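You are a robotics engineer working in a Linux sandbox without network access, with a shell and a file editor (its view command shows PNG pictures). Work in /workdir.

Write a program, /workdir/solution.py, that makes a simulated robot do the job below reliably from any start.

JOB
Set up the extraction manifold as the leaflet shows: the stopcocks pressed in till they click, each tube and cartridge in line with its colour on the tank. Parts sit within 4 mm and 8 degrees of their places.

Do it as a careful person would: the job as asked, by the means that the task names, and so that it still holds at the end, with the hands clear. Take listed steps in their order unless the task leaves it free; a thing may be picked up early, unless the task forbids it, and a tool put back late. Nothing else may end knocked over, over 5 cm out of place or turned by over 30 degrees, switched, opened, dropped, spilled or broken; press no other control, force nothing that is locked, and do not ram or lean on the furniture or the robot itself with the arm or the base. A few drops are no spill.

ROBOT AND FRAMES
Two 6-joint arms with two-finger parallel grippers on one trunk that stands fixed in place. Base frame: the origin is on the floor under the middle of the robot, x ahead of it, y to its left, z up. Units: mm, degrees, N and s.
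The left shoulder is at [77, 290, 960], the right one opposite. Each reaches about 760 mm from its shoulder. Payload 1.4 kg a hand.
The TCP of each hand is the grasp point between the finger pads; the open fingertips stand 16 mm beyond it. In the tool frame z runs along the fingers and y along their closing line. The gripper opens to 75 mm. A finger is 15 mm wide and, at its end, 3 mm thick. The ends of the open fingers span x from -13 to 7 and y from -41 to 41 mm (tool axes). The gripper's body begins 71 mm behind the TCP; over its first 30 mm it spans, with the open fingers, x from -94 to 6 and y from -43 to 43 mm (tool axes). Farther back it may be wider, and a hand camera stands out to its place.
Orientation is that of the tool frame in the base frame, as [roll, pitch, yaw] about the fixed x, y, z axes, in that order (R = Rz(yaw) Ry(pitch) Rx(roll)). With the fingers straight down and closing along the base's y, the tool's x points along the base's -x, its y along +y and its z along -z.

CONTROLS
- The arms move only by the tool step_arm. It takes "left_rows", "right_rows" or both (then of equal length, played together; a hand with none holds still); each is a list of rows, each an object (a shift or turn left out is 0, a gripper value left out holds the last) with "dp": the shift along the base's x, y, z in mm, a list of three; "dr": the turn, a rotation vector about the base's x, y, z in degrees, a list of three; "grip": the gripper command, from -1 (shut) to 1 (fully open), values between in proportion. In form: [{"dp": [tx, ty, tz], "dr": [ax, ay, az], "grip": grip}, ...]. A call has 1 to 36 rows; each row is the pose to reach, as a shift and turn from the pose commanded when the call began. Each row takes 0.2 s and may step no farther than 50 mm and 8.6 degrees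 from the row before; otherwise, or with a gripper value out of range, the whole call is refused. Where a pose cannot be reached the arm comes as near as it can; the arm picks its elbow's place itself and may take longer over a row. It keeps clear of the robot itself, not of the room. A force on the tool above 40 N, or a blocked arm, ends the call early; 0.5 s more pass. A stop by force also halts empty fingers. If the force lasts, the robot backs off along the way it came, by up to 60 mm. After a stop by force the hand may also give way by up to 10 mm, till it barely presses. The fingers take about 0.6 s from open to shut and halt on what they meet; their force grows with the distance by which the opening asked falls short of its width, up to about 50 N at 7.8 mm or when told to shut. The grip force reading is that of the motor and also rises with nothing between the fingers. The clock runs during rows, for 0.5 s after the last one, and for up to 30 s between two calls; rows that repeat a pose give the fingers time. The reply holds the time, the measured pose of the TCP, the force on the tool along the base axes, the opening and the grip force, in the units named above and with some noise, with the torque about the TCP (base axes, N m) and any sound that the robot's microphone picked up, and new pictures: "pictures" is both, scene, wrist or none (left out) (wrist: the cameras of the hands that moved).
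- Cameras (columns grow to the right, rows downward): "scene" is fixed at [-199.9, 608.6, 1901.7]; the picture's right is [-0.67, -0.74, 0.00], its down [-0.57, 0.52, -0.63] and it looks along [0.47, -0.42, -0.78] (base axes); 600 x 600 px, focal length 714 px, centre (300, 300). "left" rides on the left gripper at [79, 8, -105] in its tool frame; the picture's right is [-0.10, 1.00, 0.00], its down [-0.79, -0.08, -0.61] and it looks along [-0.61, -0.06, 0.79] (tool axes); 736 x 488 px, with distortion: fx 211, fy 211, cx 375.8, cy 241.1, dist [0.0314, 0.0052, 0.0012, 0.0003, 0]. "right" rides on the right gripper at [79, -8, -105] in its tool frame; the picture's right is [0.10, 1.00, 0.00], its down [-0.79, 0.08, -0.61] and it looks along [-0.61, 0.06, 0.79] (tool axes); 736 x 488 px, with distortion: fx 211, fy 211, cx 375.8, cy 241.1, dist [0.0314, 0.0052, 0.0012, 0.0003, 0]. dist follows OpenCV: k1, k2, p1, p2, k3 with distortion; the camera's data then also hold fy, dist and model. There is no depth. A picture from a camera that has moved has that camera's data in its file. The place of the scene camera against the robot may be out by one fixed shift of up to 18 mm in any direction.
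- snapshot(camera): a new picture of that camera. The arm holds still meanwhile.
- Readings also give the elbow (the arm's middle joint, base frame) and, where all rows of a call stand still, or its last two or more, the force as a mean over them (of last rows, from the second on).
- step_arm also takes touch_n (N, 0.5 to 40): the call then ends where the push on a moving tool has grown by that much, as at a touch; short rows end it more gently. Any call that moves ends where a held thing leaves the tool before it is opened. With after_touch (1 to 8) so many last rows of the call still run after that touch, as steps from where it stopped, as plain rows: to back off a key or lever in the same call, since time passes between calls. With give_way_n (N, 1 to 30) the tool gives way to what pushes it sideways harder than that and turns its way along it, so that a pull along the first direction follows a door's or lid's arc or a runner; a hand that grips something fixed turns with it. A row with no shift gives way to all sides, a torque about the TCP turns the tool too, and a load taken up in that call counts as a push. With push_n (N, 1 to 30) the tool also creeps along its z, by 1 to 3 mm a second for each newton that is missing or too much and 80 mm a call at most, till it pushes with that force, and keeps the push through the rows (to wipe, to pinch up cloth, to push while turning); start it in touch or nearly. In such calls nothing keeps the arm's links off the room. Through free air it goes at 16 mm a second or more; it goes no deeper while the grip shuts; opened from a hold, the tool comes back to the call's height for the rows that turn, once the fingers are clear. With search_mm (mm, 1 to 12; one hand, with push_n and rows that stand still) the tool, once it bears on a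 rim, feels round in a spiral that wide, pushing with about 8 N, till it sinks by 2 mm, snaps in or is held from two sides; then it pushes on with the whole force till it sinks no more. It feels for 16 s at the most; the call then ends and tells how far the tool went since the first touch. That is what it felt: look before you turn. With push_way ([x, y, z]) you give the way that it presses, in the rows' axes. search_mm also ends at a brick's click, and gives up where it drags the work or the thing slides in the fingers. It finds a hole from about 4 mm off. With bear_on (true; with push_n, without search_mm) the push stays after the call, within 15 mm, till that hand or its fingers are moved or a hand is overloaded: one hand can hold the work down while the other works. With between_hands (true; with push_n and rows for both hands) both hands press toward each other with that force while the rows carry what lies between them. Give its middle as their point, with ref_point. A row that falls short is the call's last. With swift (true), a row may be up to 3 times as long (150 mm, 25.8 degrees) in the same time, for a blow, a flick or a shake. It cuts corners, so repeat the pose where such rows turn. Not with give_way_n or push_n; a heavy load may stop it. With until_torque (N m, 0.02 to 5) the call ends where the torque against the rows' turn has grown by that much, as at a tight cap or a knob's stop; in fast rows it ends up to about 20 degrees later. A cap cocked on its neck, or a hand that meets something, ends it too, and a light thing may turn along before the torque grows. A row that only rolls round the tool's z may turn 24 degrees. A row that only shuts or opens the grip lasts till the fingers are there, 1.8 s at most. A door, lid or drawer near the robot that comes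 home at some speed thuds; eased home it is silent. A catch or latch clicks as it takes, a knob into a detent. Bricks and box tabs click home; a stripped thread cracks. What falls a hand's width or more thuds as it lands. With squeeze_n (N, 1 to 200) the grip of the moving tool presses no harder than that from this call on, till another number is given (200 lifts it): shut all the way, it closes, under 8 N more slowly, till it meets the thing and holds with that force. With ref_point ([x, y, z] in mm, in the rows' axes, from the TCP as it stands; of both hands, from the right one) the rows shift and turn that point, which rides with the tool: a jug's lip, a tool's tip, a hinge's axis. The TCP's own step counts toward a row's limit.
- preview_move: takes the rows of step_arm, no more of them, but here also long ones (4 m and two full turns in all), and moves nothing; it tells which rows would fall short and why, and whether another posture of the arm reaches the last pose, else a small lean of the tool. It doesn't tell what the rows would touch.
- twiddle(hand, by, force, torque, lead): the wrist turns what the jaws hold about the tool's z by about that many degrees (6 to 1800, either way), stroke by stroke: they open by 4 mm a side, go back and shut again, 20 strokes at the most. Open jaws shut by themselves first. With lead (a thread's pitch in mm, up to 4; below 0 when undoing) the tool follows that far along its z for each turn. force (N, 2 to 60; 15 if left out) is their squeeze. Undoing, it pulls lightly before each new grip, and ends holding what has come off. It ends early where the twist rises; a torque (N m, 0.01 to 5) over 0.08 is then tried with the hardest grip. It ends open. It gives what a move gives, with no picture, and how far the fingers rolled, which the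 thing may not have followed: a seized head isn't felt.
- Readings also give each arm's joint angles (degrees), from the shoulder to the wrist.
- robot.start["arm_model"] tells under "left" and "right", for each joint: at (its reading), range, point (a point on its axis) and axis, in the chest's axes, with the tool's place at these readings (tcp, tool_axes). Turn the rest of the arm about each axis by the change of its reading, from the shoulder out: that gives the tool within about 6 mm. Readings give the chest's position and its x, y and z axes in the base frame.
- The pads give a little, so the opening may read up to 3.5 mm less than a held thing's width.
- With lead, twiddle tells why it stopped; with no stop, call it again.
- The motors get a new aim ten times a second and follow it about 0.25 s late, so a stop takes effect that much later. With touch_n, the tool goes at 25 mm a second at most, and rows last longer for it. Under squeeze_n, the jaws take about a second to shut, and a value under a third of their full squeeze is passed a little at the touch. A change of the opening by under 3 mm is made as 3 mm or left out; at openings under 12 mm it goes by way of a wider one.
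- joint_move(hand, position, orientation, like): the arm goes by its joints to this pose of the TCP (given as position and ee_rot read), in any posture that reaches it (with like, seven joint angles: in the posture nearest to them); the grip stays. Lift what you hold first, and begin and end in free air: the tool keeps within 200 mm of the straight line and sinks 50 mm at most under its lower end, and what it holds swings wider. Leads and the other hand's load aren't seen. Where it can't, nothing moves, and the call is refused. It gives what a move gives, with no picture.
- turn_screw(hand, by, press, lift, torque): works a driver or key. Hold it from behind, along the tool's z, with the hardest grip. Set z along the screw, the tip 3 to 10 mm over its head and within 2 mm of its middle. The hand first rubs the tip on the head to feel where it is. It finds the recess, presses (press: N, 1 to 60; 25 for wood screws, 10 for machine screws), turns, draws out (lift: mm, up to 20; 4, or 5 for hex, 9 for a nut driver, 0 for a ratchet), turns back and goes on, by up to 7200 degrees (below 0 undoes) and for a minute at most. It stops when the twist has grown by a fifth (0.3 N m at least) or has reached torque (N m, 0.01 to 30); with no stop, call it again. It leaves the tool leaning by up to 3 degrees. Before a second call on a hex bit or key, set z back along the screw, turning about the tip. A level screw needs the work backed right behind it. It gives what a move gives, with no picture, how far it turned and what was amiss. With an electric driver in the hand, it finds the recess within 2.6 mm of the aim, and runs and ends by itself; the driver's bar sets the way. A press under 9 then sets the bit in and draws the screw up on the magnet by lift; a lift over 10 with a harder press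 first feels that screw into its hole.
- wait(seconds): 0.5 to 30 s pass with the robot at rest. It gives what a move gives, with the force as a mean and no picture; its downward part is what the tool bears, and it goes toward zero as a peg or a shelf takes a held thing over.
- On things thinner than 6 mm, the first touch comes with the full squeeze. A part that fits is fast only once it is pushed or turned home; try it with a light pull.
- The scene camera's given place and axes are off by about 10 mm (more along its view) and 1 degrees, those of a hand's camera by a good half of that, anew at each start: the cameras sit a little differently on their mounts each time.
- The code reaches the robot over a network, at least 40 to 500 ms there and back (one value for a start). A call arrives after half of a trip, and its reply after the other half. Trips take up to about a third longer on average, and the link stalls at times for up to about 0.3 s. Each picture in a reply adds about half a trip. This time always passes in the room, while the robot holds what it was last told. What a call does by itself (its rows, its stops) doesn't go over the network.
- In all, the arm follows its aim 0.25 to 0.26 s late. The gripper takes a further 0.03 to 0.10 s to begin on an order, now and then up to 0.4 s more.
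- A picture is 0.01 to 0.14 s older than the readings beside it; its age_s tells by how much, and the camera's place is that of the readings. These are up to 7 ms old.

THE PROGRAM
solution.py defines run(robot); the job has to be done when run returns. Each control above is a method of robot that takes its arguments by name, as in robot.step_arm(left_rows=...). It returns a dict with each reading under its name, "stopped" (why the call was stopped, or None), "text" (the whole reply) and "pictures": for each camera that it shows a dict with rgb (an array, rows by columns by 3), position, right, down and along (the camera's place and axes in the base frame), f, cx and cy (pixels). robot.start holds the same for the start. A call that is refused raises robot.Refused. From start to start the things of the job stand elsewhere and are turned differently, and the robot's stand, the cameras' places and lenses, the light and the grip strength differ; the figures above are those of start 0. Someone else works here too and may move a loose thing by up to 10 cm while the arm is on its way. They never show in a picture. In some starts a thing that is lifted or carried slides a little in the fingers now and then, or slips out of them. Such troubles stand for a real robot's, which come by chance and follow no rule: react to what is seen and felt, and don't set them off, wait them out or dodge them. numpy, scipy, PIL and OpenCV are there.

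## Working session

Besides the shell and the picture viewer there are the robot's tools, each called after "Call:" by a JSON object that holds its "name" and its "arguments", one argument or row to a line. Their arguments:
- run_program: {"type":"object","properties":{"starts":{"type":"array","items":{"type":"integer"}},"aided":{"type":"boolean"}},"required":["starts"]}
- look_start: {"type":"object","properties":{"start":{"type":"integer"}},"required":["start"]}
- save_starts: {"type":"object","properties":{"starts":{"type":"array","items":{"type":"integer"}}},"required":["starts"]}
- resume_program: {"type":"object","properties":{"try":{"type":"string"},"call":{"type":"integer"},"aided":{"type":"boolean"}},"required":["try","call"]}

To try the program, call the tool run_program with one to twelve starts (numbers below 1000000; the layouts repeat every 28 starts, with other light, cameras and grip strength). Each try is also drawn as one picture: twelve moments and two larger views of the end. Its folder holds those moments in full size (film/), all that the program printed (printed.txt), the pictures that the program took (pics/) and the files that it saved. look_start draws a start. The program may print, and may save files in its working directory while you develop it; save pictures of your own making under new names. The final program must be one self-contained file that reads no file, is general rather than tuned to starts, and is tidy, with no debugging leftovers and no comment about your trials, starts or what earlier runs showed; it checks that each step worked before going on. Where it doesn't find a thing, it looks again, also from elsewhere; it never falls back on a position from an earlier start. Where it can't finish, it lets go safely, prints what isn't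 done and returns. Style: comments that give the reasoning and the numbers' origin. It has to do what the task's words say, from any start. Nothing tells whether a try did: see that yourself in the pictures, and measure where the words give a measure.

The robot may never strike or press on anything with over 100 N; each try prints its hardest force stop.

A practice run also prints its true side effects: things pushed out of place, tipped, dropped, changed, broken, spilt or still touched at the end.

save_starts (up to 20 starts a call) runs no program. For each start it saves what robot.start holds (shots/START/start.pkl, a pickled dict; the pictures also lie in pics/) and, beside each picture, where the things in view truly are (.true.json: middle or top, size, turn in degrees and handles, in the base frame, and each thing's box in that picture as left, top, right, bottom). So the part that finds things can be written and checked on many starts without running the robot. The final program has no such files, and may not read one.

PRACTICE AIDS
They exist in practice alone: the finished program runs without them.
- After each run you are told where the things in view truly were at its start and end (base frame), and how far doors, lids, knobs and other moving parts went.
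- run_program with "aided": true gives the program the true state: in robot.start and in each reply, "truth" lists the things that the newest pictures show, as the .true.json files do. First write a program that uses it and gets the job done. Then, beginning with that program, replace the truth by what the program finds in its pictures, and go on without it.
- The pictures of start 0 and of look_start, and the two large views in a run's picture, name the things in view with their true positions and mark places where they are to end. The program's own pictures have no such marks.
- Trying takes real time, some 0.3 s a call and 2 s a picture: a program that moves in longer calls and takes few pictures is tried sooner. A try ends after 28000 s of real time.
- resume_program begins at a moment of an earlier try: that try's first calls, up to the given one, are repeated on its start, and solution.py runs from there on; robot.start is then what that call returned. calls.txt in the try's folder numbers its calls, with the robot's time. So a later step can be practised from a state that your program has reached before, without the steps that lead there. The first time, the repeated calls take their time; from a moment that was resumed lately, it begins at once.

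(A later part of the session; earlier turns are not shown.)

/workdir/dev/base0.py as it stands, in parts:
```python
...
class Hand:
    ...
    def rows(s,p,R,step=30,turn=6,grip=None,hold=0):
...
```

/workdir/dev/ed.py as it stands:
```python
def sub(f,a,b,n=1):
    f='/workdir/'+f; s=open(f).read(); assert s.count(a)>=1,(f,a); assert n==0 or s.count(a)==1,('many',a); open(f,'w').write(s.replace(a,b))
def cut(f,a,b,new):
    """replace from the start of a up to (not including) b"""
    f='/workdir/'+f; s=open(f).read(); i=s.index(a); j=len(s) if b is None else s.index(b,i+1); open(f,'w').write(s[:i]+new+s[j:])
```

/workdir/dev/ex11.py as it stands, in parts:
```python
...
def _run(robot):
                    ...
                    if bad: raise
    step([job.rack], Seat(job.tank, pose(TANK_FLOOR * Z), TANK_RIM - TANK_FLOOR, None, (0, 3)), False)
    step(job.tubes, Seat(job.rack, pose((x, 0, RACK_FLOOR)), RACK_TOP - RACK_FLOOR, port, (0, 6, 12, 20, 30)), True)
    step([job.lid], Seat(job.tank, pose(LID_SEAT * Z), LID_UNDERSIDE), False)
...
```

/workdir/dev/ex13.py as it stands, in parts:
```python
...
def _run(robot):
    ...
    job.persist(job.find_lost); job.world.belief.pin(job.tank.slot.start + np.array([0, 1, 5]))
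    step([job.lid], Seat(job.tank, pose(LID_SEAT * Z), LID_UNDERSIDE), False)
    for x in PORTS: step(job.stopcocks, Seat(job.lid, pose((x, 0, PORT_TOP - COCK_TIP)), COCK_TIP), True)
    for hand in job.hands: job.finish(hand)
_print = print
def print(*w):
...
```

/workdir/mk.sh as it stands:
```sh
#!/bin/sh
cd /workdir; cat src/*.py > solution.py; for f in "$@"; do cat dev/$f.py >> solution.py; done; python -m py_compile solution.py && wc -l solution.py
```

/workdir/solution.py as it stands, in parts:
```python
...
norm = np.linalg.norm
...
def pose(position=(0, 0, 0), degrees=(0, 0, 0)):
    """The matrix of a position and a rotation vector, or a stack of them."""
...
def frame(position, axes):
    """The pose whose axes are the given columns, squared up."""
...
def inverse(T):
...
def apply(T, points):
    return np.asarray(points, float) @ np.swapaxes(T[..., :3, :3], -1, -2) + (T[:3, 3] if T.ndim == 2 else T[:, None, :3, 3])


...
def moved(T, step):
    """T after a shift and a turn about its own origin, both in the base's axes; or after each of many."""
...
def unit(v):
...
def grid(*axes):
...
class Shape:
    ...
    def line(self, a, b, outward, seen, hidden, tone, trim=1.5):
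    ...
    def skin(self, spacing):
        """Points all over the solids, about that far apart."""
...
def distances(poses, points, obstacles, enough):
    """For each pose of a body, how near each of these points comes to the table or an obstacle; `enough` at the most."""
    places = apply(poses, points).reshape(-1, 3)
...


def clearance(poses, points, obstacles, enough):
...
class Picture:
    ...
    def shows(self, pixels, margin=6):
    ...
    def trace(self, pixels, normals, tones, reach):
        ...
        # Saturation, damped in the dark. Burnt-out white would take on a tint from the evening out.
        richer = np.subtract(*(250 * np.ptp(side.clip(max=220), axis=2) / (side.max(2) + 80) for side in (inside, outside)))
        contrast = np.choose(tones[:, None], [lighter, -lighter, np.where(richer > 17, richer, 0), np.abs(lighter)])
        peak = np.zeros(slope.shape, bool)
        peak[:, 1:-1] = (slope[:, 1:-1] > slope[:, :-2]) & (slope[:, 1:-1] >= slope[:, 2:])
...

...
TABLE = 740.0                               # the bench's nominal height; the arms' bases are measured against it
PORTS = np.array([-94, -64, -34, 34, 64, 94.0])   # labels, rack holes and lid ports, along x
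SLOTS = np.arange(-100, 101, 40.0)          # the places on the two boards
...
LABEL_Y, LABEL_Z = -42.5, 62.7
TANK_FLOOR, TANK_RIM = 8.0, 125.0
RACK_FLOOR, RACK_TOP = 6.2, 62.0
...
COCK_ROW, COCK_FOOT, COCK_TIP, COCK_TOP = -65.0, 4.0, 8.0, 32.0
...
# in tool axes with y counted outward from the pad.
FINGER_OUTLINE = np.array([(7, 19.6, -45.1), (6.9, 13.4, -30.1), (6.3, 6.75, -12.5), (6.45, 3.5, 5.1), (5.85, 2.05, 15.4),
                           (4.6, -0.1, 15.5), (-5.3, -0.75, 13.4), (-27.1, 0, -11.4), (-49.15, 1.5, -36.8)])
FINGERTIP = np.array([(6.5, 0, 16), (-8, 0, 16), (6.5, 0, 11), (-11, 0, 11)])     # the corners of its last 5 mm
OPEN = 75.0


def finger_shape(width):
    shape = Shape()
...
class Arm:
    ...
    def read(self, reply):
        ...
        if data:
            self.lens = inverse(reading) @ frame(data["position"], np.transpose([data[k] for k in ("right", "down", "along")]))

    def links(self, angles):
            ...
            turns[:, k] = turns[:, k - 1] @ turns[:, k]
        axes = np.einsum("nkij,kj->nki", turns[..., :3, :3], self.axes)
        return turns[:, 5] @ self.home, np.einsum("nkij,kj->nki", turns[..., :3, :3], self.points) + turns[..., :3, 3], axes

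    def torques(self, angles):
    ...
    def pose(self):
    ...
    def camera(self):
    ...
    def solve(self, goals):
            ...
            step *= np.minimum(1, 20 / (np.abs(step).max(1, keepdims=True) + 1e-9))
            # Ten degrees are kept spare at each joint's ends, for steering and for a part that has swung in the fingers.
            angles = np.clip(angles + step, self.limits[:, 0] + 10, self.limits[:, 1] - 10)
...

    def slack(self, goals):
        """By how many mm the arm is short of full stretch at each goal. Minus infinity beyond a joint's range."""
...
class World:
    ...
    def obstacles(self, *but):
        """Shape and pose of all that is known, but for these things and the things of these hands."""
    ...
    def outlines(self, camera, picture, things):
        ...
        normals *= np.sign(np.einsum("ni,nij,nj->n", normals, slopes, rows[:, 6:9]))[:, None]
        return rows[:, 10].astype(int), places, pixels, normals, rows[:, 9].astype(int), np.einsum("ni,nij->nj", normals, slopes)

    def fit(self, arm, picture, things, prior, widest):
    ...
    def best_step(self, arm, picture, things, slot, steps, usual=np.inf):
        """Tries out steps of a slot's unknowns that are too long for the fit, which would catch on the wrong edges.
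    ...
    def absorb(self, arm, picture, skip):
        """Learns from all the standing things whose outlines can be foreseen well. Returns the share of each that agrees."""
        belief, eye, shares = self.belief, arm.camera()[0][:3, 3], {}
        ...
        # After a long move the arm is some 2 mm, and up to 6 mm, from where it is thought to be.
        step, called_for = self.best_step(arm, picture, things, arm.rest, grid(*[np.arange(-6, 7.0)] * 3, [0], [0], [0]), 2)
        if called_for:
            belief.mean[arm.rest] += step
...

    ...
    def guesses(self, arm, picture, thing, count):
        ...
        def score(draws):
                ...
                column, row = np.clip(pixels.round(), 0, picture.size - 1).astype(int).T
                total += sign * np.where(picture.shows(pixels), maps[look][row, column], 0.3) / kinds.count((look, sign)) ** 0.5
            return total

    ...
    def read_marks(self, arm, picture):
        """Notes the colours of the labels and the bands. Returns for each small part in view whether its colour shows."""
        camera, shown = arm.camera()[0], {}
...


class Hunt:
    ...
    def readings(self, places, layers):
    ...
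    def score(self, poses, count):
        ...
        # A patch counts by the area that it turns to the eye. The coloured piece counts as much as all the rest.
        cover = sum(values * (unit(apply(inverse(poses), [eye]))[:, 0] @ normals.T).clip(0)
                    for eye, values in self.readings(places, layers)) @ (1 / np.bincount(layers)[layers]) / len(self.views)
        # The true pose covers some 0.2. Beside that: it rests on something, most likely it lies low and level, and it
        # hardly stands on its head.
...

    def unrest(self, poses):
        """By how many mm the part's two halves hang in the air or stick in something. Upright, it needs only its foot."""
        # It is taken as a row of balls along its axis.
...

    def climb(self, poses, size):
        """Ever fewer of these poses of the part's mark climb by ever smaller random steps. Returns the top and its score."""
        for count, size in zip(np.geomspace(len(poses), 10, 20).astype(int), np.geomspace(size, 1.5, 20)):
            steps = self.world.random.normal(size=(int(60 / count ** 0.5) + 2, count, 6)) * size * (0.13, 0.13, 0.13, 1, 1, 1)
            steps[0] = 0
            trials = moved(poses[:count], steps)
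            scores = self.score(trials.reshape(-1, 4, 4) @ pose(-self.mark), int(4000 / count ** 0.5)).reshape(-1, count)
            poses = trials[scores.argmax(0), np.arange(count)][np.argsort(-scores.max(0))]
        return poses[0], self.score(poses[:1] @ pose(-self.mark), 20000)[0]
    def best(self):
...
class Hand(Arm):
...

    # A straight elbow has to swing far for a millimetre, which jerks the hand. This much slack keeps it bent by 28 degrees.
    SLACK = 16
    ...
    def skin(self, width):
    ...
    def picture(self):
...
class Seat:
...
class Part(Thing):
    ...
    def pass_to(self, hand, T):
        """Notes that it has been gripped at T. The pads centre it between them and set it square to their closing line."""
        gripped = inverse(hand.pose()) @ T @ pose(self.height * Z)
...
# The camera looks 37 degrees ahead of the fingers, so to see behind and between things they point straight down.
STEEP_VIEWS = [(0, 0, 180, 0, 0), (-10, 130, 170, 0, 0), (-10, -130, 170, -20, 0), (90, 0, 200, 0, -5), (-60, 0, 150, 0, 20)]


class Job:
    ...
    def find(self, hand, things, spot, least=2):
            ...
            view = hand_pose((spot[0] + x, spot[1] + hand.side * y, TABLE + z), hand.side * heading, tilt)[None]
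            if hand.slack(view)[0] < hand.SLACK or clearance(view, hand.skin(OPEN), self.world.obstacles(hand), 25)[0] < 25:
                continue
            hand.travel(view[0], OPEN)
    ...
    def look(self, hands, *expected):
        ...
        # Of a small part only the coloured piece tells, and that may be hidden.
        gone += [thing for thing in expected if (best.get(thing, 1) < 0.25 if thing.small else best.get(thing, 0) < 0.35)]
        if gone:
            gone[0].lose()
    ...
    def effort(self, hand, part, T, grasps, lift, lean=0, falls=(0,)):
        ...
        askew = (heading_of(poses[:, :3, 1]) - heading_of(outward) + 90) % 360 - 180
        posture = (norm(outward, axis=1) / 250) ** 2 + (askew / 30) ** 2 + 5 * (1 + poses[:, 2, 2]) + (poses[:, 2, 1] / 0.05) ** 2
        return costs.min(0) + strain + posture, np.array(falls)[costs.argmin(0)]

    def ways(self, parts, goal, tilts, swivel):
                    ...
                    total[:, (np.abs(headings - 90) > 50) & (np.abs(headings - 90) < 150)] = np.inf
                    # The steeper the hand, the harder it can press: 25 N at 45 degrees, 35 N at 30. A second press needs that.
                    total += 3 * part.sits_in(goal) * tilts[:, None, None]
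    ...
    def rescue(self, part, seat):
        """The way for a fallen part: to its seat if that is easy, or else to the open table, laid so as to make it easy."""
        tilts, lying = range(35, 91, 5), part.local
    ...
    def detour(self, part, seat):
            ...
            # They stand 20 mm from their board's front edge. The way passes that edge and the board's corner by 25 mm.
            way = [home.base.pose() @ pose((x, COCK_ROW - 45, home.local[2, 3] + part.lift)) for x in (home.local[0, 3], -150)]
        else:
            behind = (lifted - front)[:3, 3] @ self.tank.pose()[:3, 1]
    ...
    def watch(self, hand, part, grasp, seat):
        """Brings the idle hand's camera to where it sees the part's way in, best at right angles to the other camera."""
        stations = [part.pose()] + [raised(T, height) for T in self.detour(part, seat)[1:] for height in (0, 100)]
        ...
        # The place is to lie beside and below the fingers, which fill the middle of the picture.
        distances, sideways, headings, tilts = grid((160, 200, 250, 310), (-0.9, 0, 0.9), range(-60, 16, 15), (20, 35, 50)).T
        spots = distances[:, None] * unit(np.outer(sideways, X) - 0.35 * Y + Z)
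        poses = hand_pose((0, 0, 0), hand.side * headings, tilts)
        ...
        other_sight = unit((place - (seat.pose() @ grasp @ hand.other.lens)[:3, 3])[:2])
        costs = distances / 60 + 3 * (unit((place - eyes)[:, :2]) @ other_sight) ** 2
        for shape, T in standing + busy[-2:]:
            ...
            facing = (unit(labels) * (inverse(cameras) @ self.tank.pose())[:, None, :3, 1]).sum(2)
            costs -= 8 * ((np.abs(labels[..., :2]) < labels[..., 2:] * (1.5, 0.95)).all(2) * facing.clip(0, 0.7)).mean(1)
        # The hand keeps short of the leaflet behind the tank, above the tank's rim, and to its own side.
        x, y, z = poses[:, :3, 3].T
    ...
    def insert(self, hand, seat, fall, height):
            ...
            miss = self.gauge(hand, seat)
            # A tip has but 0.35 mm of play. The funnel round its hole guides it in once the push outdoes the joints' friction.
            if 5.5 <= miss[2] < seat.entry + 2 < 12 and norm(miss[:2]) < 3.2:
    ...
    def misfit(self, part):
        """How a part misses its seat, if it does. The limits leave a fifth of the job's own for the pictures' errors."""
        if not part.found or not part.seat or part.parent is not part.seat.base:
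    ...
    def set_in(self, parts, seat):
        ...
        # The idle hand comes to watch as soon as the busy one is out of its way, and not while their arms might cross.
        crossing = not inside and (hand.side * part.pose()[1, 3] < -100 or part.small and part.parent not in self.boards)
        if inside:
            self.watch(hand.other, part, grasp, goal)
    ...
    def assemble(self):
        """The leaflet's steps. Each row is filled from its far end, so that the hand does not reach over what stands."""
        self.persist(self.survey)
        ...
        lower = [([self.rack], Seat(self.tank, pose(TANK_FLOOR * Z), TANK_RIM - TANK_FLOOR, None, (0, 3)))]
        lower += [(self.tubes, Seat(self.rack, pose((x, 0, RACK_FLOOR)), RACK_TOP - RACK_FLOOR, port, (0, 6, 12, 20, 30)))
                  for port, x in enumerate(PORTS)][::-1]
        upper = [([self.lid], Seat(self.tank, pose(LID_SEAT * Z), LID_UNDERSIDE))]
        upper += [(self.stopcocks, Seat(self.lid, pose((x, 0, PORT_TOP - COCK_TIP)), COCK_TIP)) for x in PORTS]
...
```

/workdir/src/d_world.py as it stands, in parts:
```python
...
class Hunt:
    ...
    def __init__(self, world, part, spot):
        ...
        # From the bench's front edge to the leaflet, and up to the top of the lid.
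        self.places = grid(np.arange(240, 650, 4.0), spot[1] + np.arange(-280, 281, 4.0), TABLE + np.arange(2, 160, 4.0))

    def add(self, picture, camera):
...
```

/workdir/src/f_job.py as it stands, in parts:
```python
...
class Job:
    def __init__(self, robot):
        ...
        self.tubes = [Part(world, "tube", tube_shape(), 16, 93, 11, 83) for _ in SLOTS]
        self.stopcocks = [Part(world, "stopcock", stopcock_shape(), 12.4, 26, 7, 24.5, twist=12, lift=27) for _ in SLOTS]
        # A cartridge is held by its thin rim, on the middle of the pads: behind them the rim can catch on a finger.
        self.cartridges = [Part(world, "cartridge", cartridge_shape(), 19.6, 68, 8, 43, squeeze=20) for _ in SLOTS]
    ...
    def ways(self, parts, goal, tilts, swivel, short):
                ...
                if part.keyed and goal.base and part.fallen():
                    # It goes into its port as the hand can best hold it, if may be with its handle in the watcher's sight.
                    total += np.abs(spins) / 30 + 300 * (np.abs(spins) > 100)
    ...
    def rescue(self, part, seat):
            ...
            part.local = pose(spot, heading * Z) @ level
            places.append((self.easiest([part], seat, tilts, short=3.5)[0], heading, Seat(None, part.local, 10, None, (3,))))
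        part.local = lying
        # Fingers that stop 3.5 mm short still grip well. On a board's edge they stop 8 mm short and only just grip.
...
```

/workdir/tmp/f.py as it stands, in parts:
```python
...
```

```bash
cd /workdir/dev; export OMP_NUM_THREADS=1 OPENBLAS_NUM_THREADS=1; cat > p4.py <<'E'
from ed import *
a,b,c,d,e,f=['src/%s.py'%n for n in 'a_head b_shape c_things d_world e_hand f_job'.split()]
sub(a,'''    return np.asarray(points, float) @ np.swapaxes(T[..., :3, :3], -1, -2) + (T[:3, 3] if T.ndim == 2 else T[:, None, :3, 3])
''','''    shift = T[:3, 3] if T.ndim == 2 else T[:, None, :3, 3]
    return np.asarray(points, float) @ np.swapaxes(T[..., :3, :3], -1, -2) + shift
''')
sub(b,'comes to the table or an obstacle; `enough` at the most."""','comes to the table or an obstacle; at most `enough`."""')
sub(b,'''        richer = np.subtract(*(250 * np.ptp(side.clip(max=220), axis=2) / (side.max(2) + 80) for side in (inside, outside)))
''','''        richer = np.subtract(*(250 * np.ptp(side.clip(max=220), axis=2) / (side.max(2) + 80)
                               for side in (inside, outside)))
''')
sub(c,'''    for x in PORTS:
        corners = np.array([x, LABEL_Y, LABEL_Z]) + np.array([(-1, 0, -1), (1, 0, -1), (1, 0, 1), (-1, 0, 1)]) * (11.4, 0, 10.45)
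''','''    label = np.array([(-1, 0, -1), (1, 0, -1), (1, 0, 1), (-1, 0, 1)]) * (11.4, 0, 10.45)
    for x in PORTS:
        corners = label + (x, LABEL_Y, LABEL_Z)
''')
cut(c,'FINGER_OUTLINE = np.array','OPEN = 75.0','''FINGER_OUTLINE = np.array([(7, 19.6, -45.1), (6.9, 13.4, -30.1), (6.3, 6.75, -12.5), (6.45, 3.5, 5.1),
                           (5.85, 2.05, 15.4), (4.6, -0.1, 15.5), (-5.3, -0.75, 13.4), (-27.1, 0, -11.4),
                           (-49.15, 1.5, -36.8)])
# Points round the edge of a pad's last 11 mm.
PAD_CORNERS = [(6.5, 0, 5), (6.5, 0, 16), (-8, 0, 16), (-14, 0, 5)]
FINGERTIP = np.linspace(PAD_CORNERS[:-1], PAD_CORNERS[1:], 25).reshape(-1, 3)
''')
sub(d,'''            self.lens = inverse(reading) @ frame(data["position"], np.transpose([data[k] for k in ("right", "down", "along")]))
''','''            axes = np.transpose([data[key] for key in ("right", "down", "along")])
            self.lens = inverse(reading) @ frame(data["position"], axes)
''')
sub(d,'''        axes = np.einsum("nkij,kj->nki", turns[..., :3, :3], self.axes)
        return turns[:, 5] @ self.home, np.einsum("nkij,kj->nki", turns[..., :3, :3], self.points) + turns[..., :3, 3], axes
''','''        points, axes = (np.einsum("nkij,kj->nki", turns[..., :3, :3], v) for v in (self.points, self.axes))
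        return turns[:, 5] @ self.home, points + turns[..., :3, 3], axes
''')
sub(d,"for steering and for a part that has swung in the fingers.","for steering and for a part that swings in the fingers.")
sub(d,'''        return rows[:, 10].astype(int), places, pixels, normals, rows[:, 9].astype(int), np.einsum("ni,nij->nj", normals, slopes)
''','''        tones, owners = rows[:, 9:].T.astype(int)
        return owners, places, pixels, normals, tones, np.einsum("ni,nij->nj", normals, slopes)
''')
sub(d,"Learns from all the standing things whose outlines can be foreseen well. Returns the share of each that agrees.","Learns from all standing things whose outlines can be foreseen. Returns the share of each that agrees.")
sub(d,'''        step, called_for = self.best_step(arm, picture, things, arm.rest, grid(*[np.arange(-6, 7.0)] * 3, [0], [0], [0]), 2)
''','''        shifts = grid(*[np.arange(-6, 7.0)] * 3, [0], [0], [0])
        step, called_for = self.best_step(arm, picture, things, arm.rest, shifts, 2)
''')
sub(d,'''                total += sign * np.where(picture.shows(pixels), maps[look][row, column], 0.3) / kinds.count((look, sign)) ** 0.5
''','''                values = np.where(picture.shows(pixels), maps[look][row, column], 0.3)
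                total += sign * values / kinds.count((look, sign)) ** 0.5
''')
sub(d,"Notes the colours of the labels and the bands. Returns for each small part in view whether its colour shows.","Notes the colours of labels and bands. Returns for each small part in view whether its colour shows.")
sub(d,'''        self.places = grid(np.arange(240, 650, 4.0), spot[1] + np.arange(-280, 281, 4.0), TABLE + np.arange(2, 160, 4.0))
''','''        self.places = grid(range(240, 650, 4), spot[1] + np.arange(-280, 281, 4), TABLE + np.arange(2, 160, 4))
''')
sub(d,'''        cover = sum(values * (unit(apply(inverse(poses), [eye]))[:, 0] @ normals.T).clip(0)
                    for eye, values in self.readings(places, layers)) @ (1 / np.bincount(layers)[layers]) / len(self.views)
''','''        weights = 1 / np.bincount(layers)[layers] / len(self.views)
        cover = sum(values * (unit(apply(inverse(poses), [eye]))[:, 0] @ normals.T).clip(0)
                    for eye, values in self.readings(places, layers)) @ weights
''')
sub(d,"By how many mm the part's two halves hang in the air or stick in something. Upright, it needs only its foot.","By how many mm its two halves hang in the air or stick in something. Upright, it needs only its foot.")
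sub(d,"Ever fewer of these poses of the part's mark climb by ever smaller random steps. Returns the top and its score.","Ever fewer of these poses of its mark climb by ever smaller random steps. Returns the top and its score.")
sub(d,'''            steps = self.world.random.normal(size=(int(60 / count ** 0.5) + 2, count, 6)) * size * (0.13, 0.13, 0.13, 1, 1, 1)
            steps[0] = 0
            trials = moved(poses[:count], steps)
            scores = self.score(trials.reshape(-1, 4, 4) @ pose(-self.mark), int(4000 / count ** 0.5)).reshape(-1, count)
''','''            steps = self.world.random.normal(size=(int(60 / count ** 0.5) + 2, count, 6)) * np.repeat([0.13, 1], 3)
            steps[0] = 0
            trials = moved(poses[:count], size * steps)
            scores = self.score((trials @ pose(-self.mark)).reshape(-1, 4, 4), int(4000 / count ** 0.5))
            scores = scores.reshape(-1, count)
''')
sub(e,"# A straight elbow has to swing far for a millimetre, which jerks the hand. This much slack keeps it bent by 28 degrees.","# A straight elbow has to swing far for a millimetre, which jerks the hand. This slack keeps it bent by 28 degrees.")
sub(f,"Notes that it has been gripped at T. The pads centre it between them and set it square to their closing line.","Notes that it has been gripped at T. The pads centre it and set it square to their closing line.")
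sub(f,"STEEP_VIEWS = [(0, 0, 180, 0, 0), (-10, 130, 170, 0, 0), (-10, -130, 170, -20, 0), (90, 0, 200, 0, -5), (-60, 0, 150, 0, 20)]","STEEP_VIEWS = [(0, 0, 180, 0, 0), (-10, 130, 170, 0, 0), (-10, -130, 170, -20, 0), (90, 0, 200, 0, -5),\n               (-60, 0, 150, 0, 20)]")
sub(f,'''12.4, 26, 7, 24.5, twist=12, lift=27) for _ in SLOTS]''','''12.4, 26, 7, 24.5, twist=12, lift=27)
                          for _ in SLOTS]''')
sub(f,'''            if hand.slack(view)[0] < hand.SLACK or clearance(view, hand.skin(OPEN), self.world.obstacles(hand), 25)[0] < 25:
''','''            room = clearance(view, hand.skin(OPEN), self.world.obstacles(hand), 25)[0]
            if hand.slack(view)[0] < hand.SLACK or room < 25:
''')
sub(f,'''        gone += [thing for thing in expected if (best.get(thing, 1) < 0.25 if thing.small else best.get(thing, 0) < 0.35)]
''','''        gone += [thing for thing in expected if best.get(thing, int(thing.small)) < (0.25 if thing.small else 0.35)]
''')
sub(f,'''        posture = (norm(outward, axis=1) / 250) ** 2 + (askew / 30) ** 2 + 5 * (1 + poses[:, 2, 2]) + (poses[:, 2, 1] / 0.05) ** 2
        return costs.min(0) + strain + posture, np.array''','''        posture = (norm(outward, axis=1) / 250) ** 2 + (askew / 30) ** 2 + 5 * (1 + poses[:, 2, 2])
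        return costs.min(0) + strain + posture + (poses[:, 2, 1] / 0.05) ** 2, np.array''')
sub(f,"# The steeper the hand, the harder it can press: 25 N at 45 degrees, 35 N at 30. A second press needs that.","# A second press needs a steep hand: that gives 25 N at 45 degrees, and 35 N at 30.")
sub(f,"# It goes into its port as the hand can best hold it, if may be with its handle in the watcher's sight.","# It goes into its port as the hand can best hold it, but with its handle in the watcher's sight.")
sub(f,"The way for a fallen part: to its seat if that is easy, or else to the open table, laid so as to make it easy.","The way for a fallen part: to its seat if that is easy, or else to the open table, laid so as to be easy.")
sub(f,'''            places.append((self.easiest([part], seat, tilts, short=3.5)[0], heading, Seat(None, part.local, 10, None, (3,))))
''','''            onward = self.easiest([part], seat, tilts, short=3.5)[0]
            places.append((onward, heading, Seat(None, part.local, 10, falls=(3,))))
''')
sub(f,'''            way = [home.base.pose() @ pose((x, COCK_ROW - 45, home.local[2, 3] + part.lift)) for x in (home.local[0, 3], -150)]
''','''            x, _, z = home.local[:3, 3]
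            way = list(home.base.pose() @ pose(grid((x, -150), [COCK_ROW - 45], [z + part.lift])))
''')
sub(f,"Brings the idle hand's camera to where it sees the part's way in, best at right angles to the other camera.","Brings the idle hand's camera to where it sees the part's way in, best at right angles to the other one.")
sub(f,'''        distances, sideways, headings, tilts = grid((160, 200, 250, 310), (-0.9, 0, 0.9), range(-60, 16, 15), (20, 35, 50)).T
        spots = distances[:, None] *''','''        ranges, sideways, headings, tilts = grid((160, 200, 250, 310), (-0.9, 0, 0.9), range(-60, 16, 15),
                                                 (20, 35, 50)).T
        spots = ranges[:, None] *''')
sub(f,"costs = distances / 60 + 3","costs = ranges / 60 + 3")
sub(f,'''            costs -= 8 * ((np.abs(labels[..., :2]) < labels[..., 2:] * (1.5, 0.95)).all(2) * facing.clip(0, 0.7)).mean(1)
''','''            inside = (np.abs(labels[..., :2]) < labels[..., 2:] * (1.5, 0.95)).all(2)
            costs -= 8 * (inside * facing.clip(0, 0.7)).mean(1)
''')
sub(f,"# A tip has but 0.35 mm of play. The funnel round its hole guides it in once the push outdoes the joints' friction.","# A tip has but 0.35 mm of play. Its hole's funnel guides it in once the push outdoes the joints' friction.")
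sub(f,"How a part misses its seat, if it does. The limits leave a fifth of the job's own for the pictures' errors.","How a part misses its seat, if it does. A fifth of the job's limits is left for the pictures' errors.")
sub(f,'''        crossing = not inside and (hand.side * part.pose()[1, 3] < -100 or part.small and part.parent not in self.boards)
''','''        astray = part.small and part.parent not in self.boards
        crossing = not inside and (astray or hand.side * part.pose()[1, 3] < -100)
''')
sub(f,"The leaflet's steps. Each row is filled from its far end, so that the hand does not reach over what stands.","The leaflet's steps. Each row is filled from its far end, so that no hand reaches over what stands.")
sub(f,'''        lower += [(self.tubes, Seat(self.rack, pose((x, 0, RACK_FLOOR)), RACK_TOP - RACK_FLOOR, port, (0, 6, 12, 20, 30)))
                  for port, x in enumerate(PORTS)][::-1]
''','''        for port in reversed(range(len(PORTS))):
            hole = pose((PORTS[port], 0, RACK_FLOOR))
            lower.append((self.tubes, Seat(self.rack, hole, RACK_TOP - RACK_FLOOR, port, (0, 6, 12, 20, 30))))
''')
sub('dev/ex13.py','''    step([job.lid], Seat''','''    step([job.rack], Seat(job.tank, pose(TANK_FLOOR * Z), TANK_RIM - TANK_FLOOR, None, (0, 3)), False)
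    step([job.lid], Seat''')
E
PYTHONPATH=. python p4.py; cd ..; awk 'length>120{print FILENAME":"FNR": "length": "$0}' src/*.py | cut -c1-190; ./mk.sh; python -m pyflakes solution.py 2>&1 | head; cd dev; python t41.py 3 20; cat sc_cases | head -3
```

```text
1845 solution.py
python3.13: No module named pyflakes
 3 tL65/149 r40|tL65/149 r40|tL65/149 r37|tL65/149 r40|tL65/149 r40|tL65/149 r40|sL51/159 r40|sL39/159 r40|sR39/159 r40|sR39/159 r40|sR39/171 r40|sR39/171 r40|cR66/186 r13|cR65/185 r28 MISS2|cR101/185 r36|cR65/185 r19|cR101/185 r28|cR65/185 r28
20 tL65/149 r40|tL65/149 r40|tL65/149 r36|tL65/149 r40|tL65/149 r40|tL65/149 r40|sL39/159 r40|sL39/159 r40|sL39/159 r40|sR39/159 r35 MISS3|sR39/171 r40|sR39/171 r40|cL65/185 r40|cR71/203 r6|cR66/186 r8|cR65/185 r27|cR65/185 r24|cR65/185 r37
103s
025_start10:214 025_start12:264 025_start13:253 025_start14:267 025_start15:383 025_start15:434 025_start15:461 025_start9:270 028_start205:701 028_start205:845 028_start205:868 028_start208:622
```

```bash
cd /workdir; ./mk.sh debug; df -h /workdir | tail -1
```

```text
1940 solution.py
/dev/vda        252G   18G   64G  22% /
```

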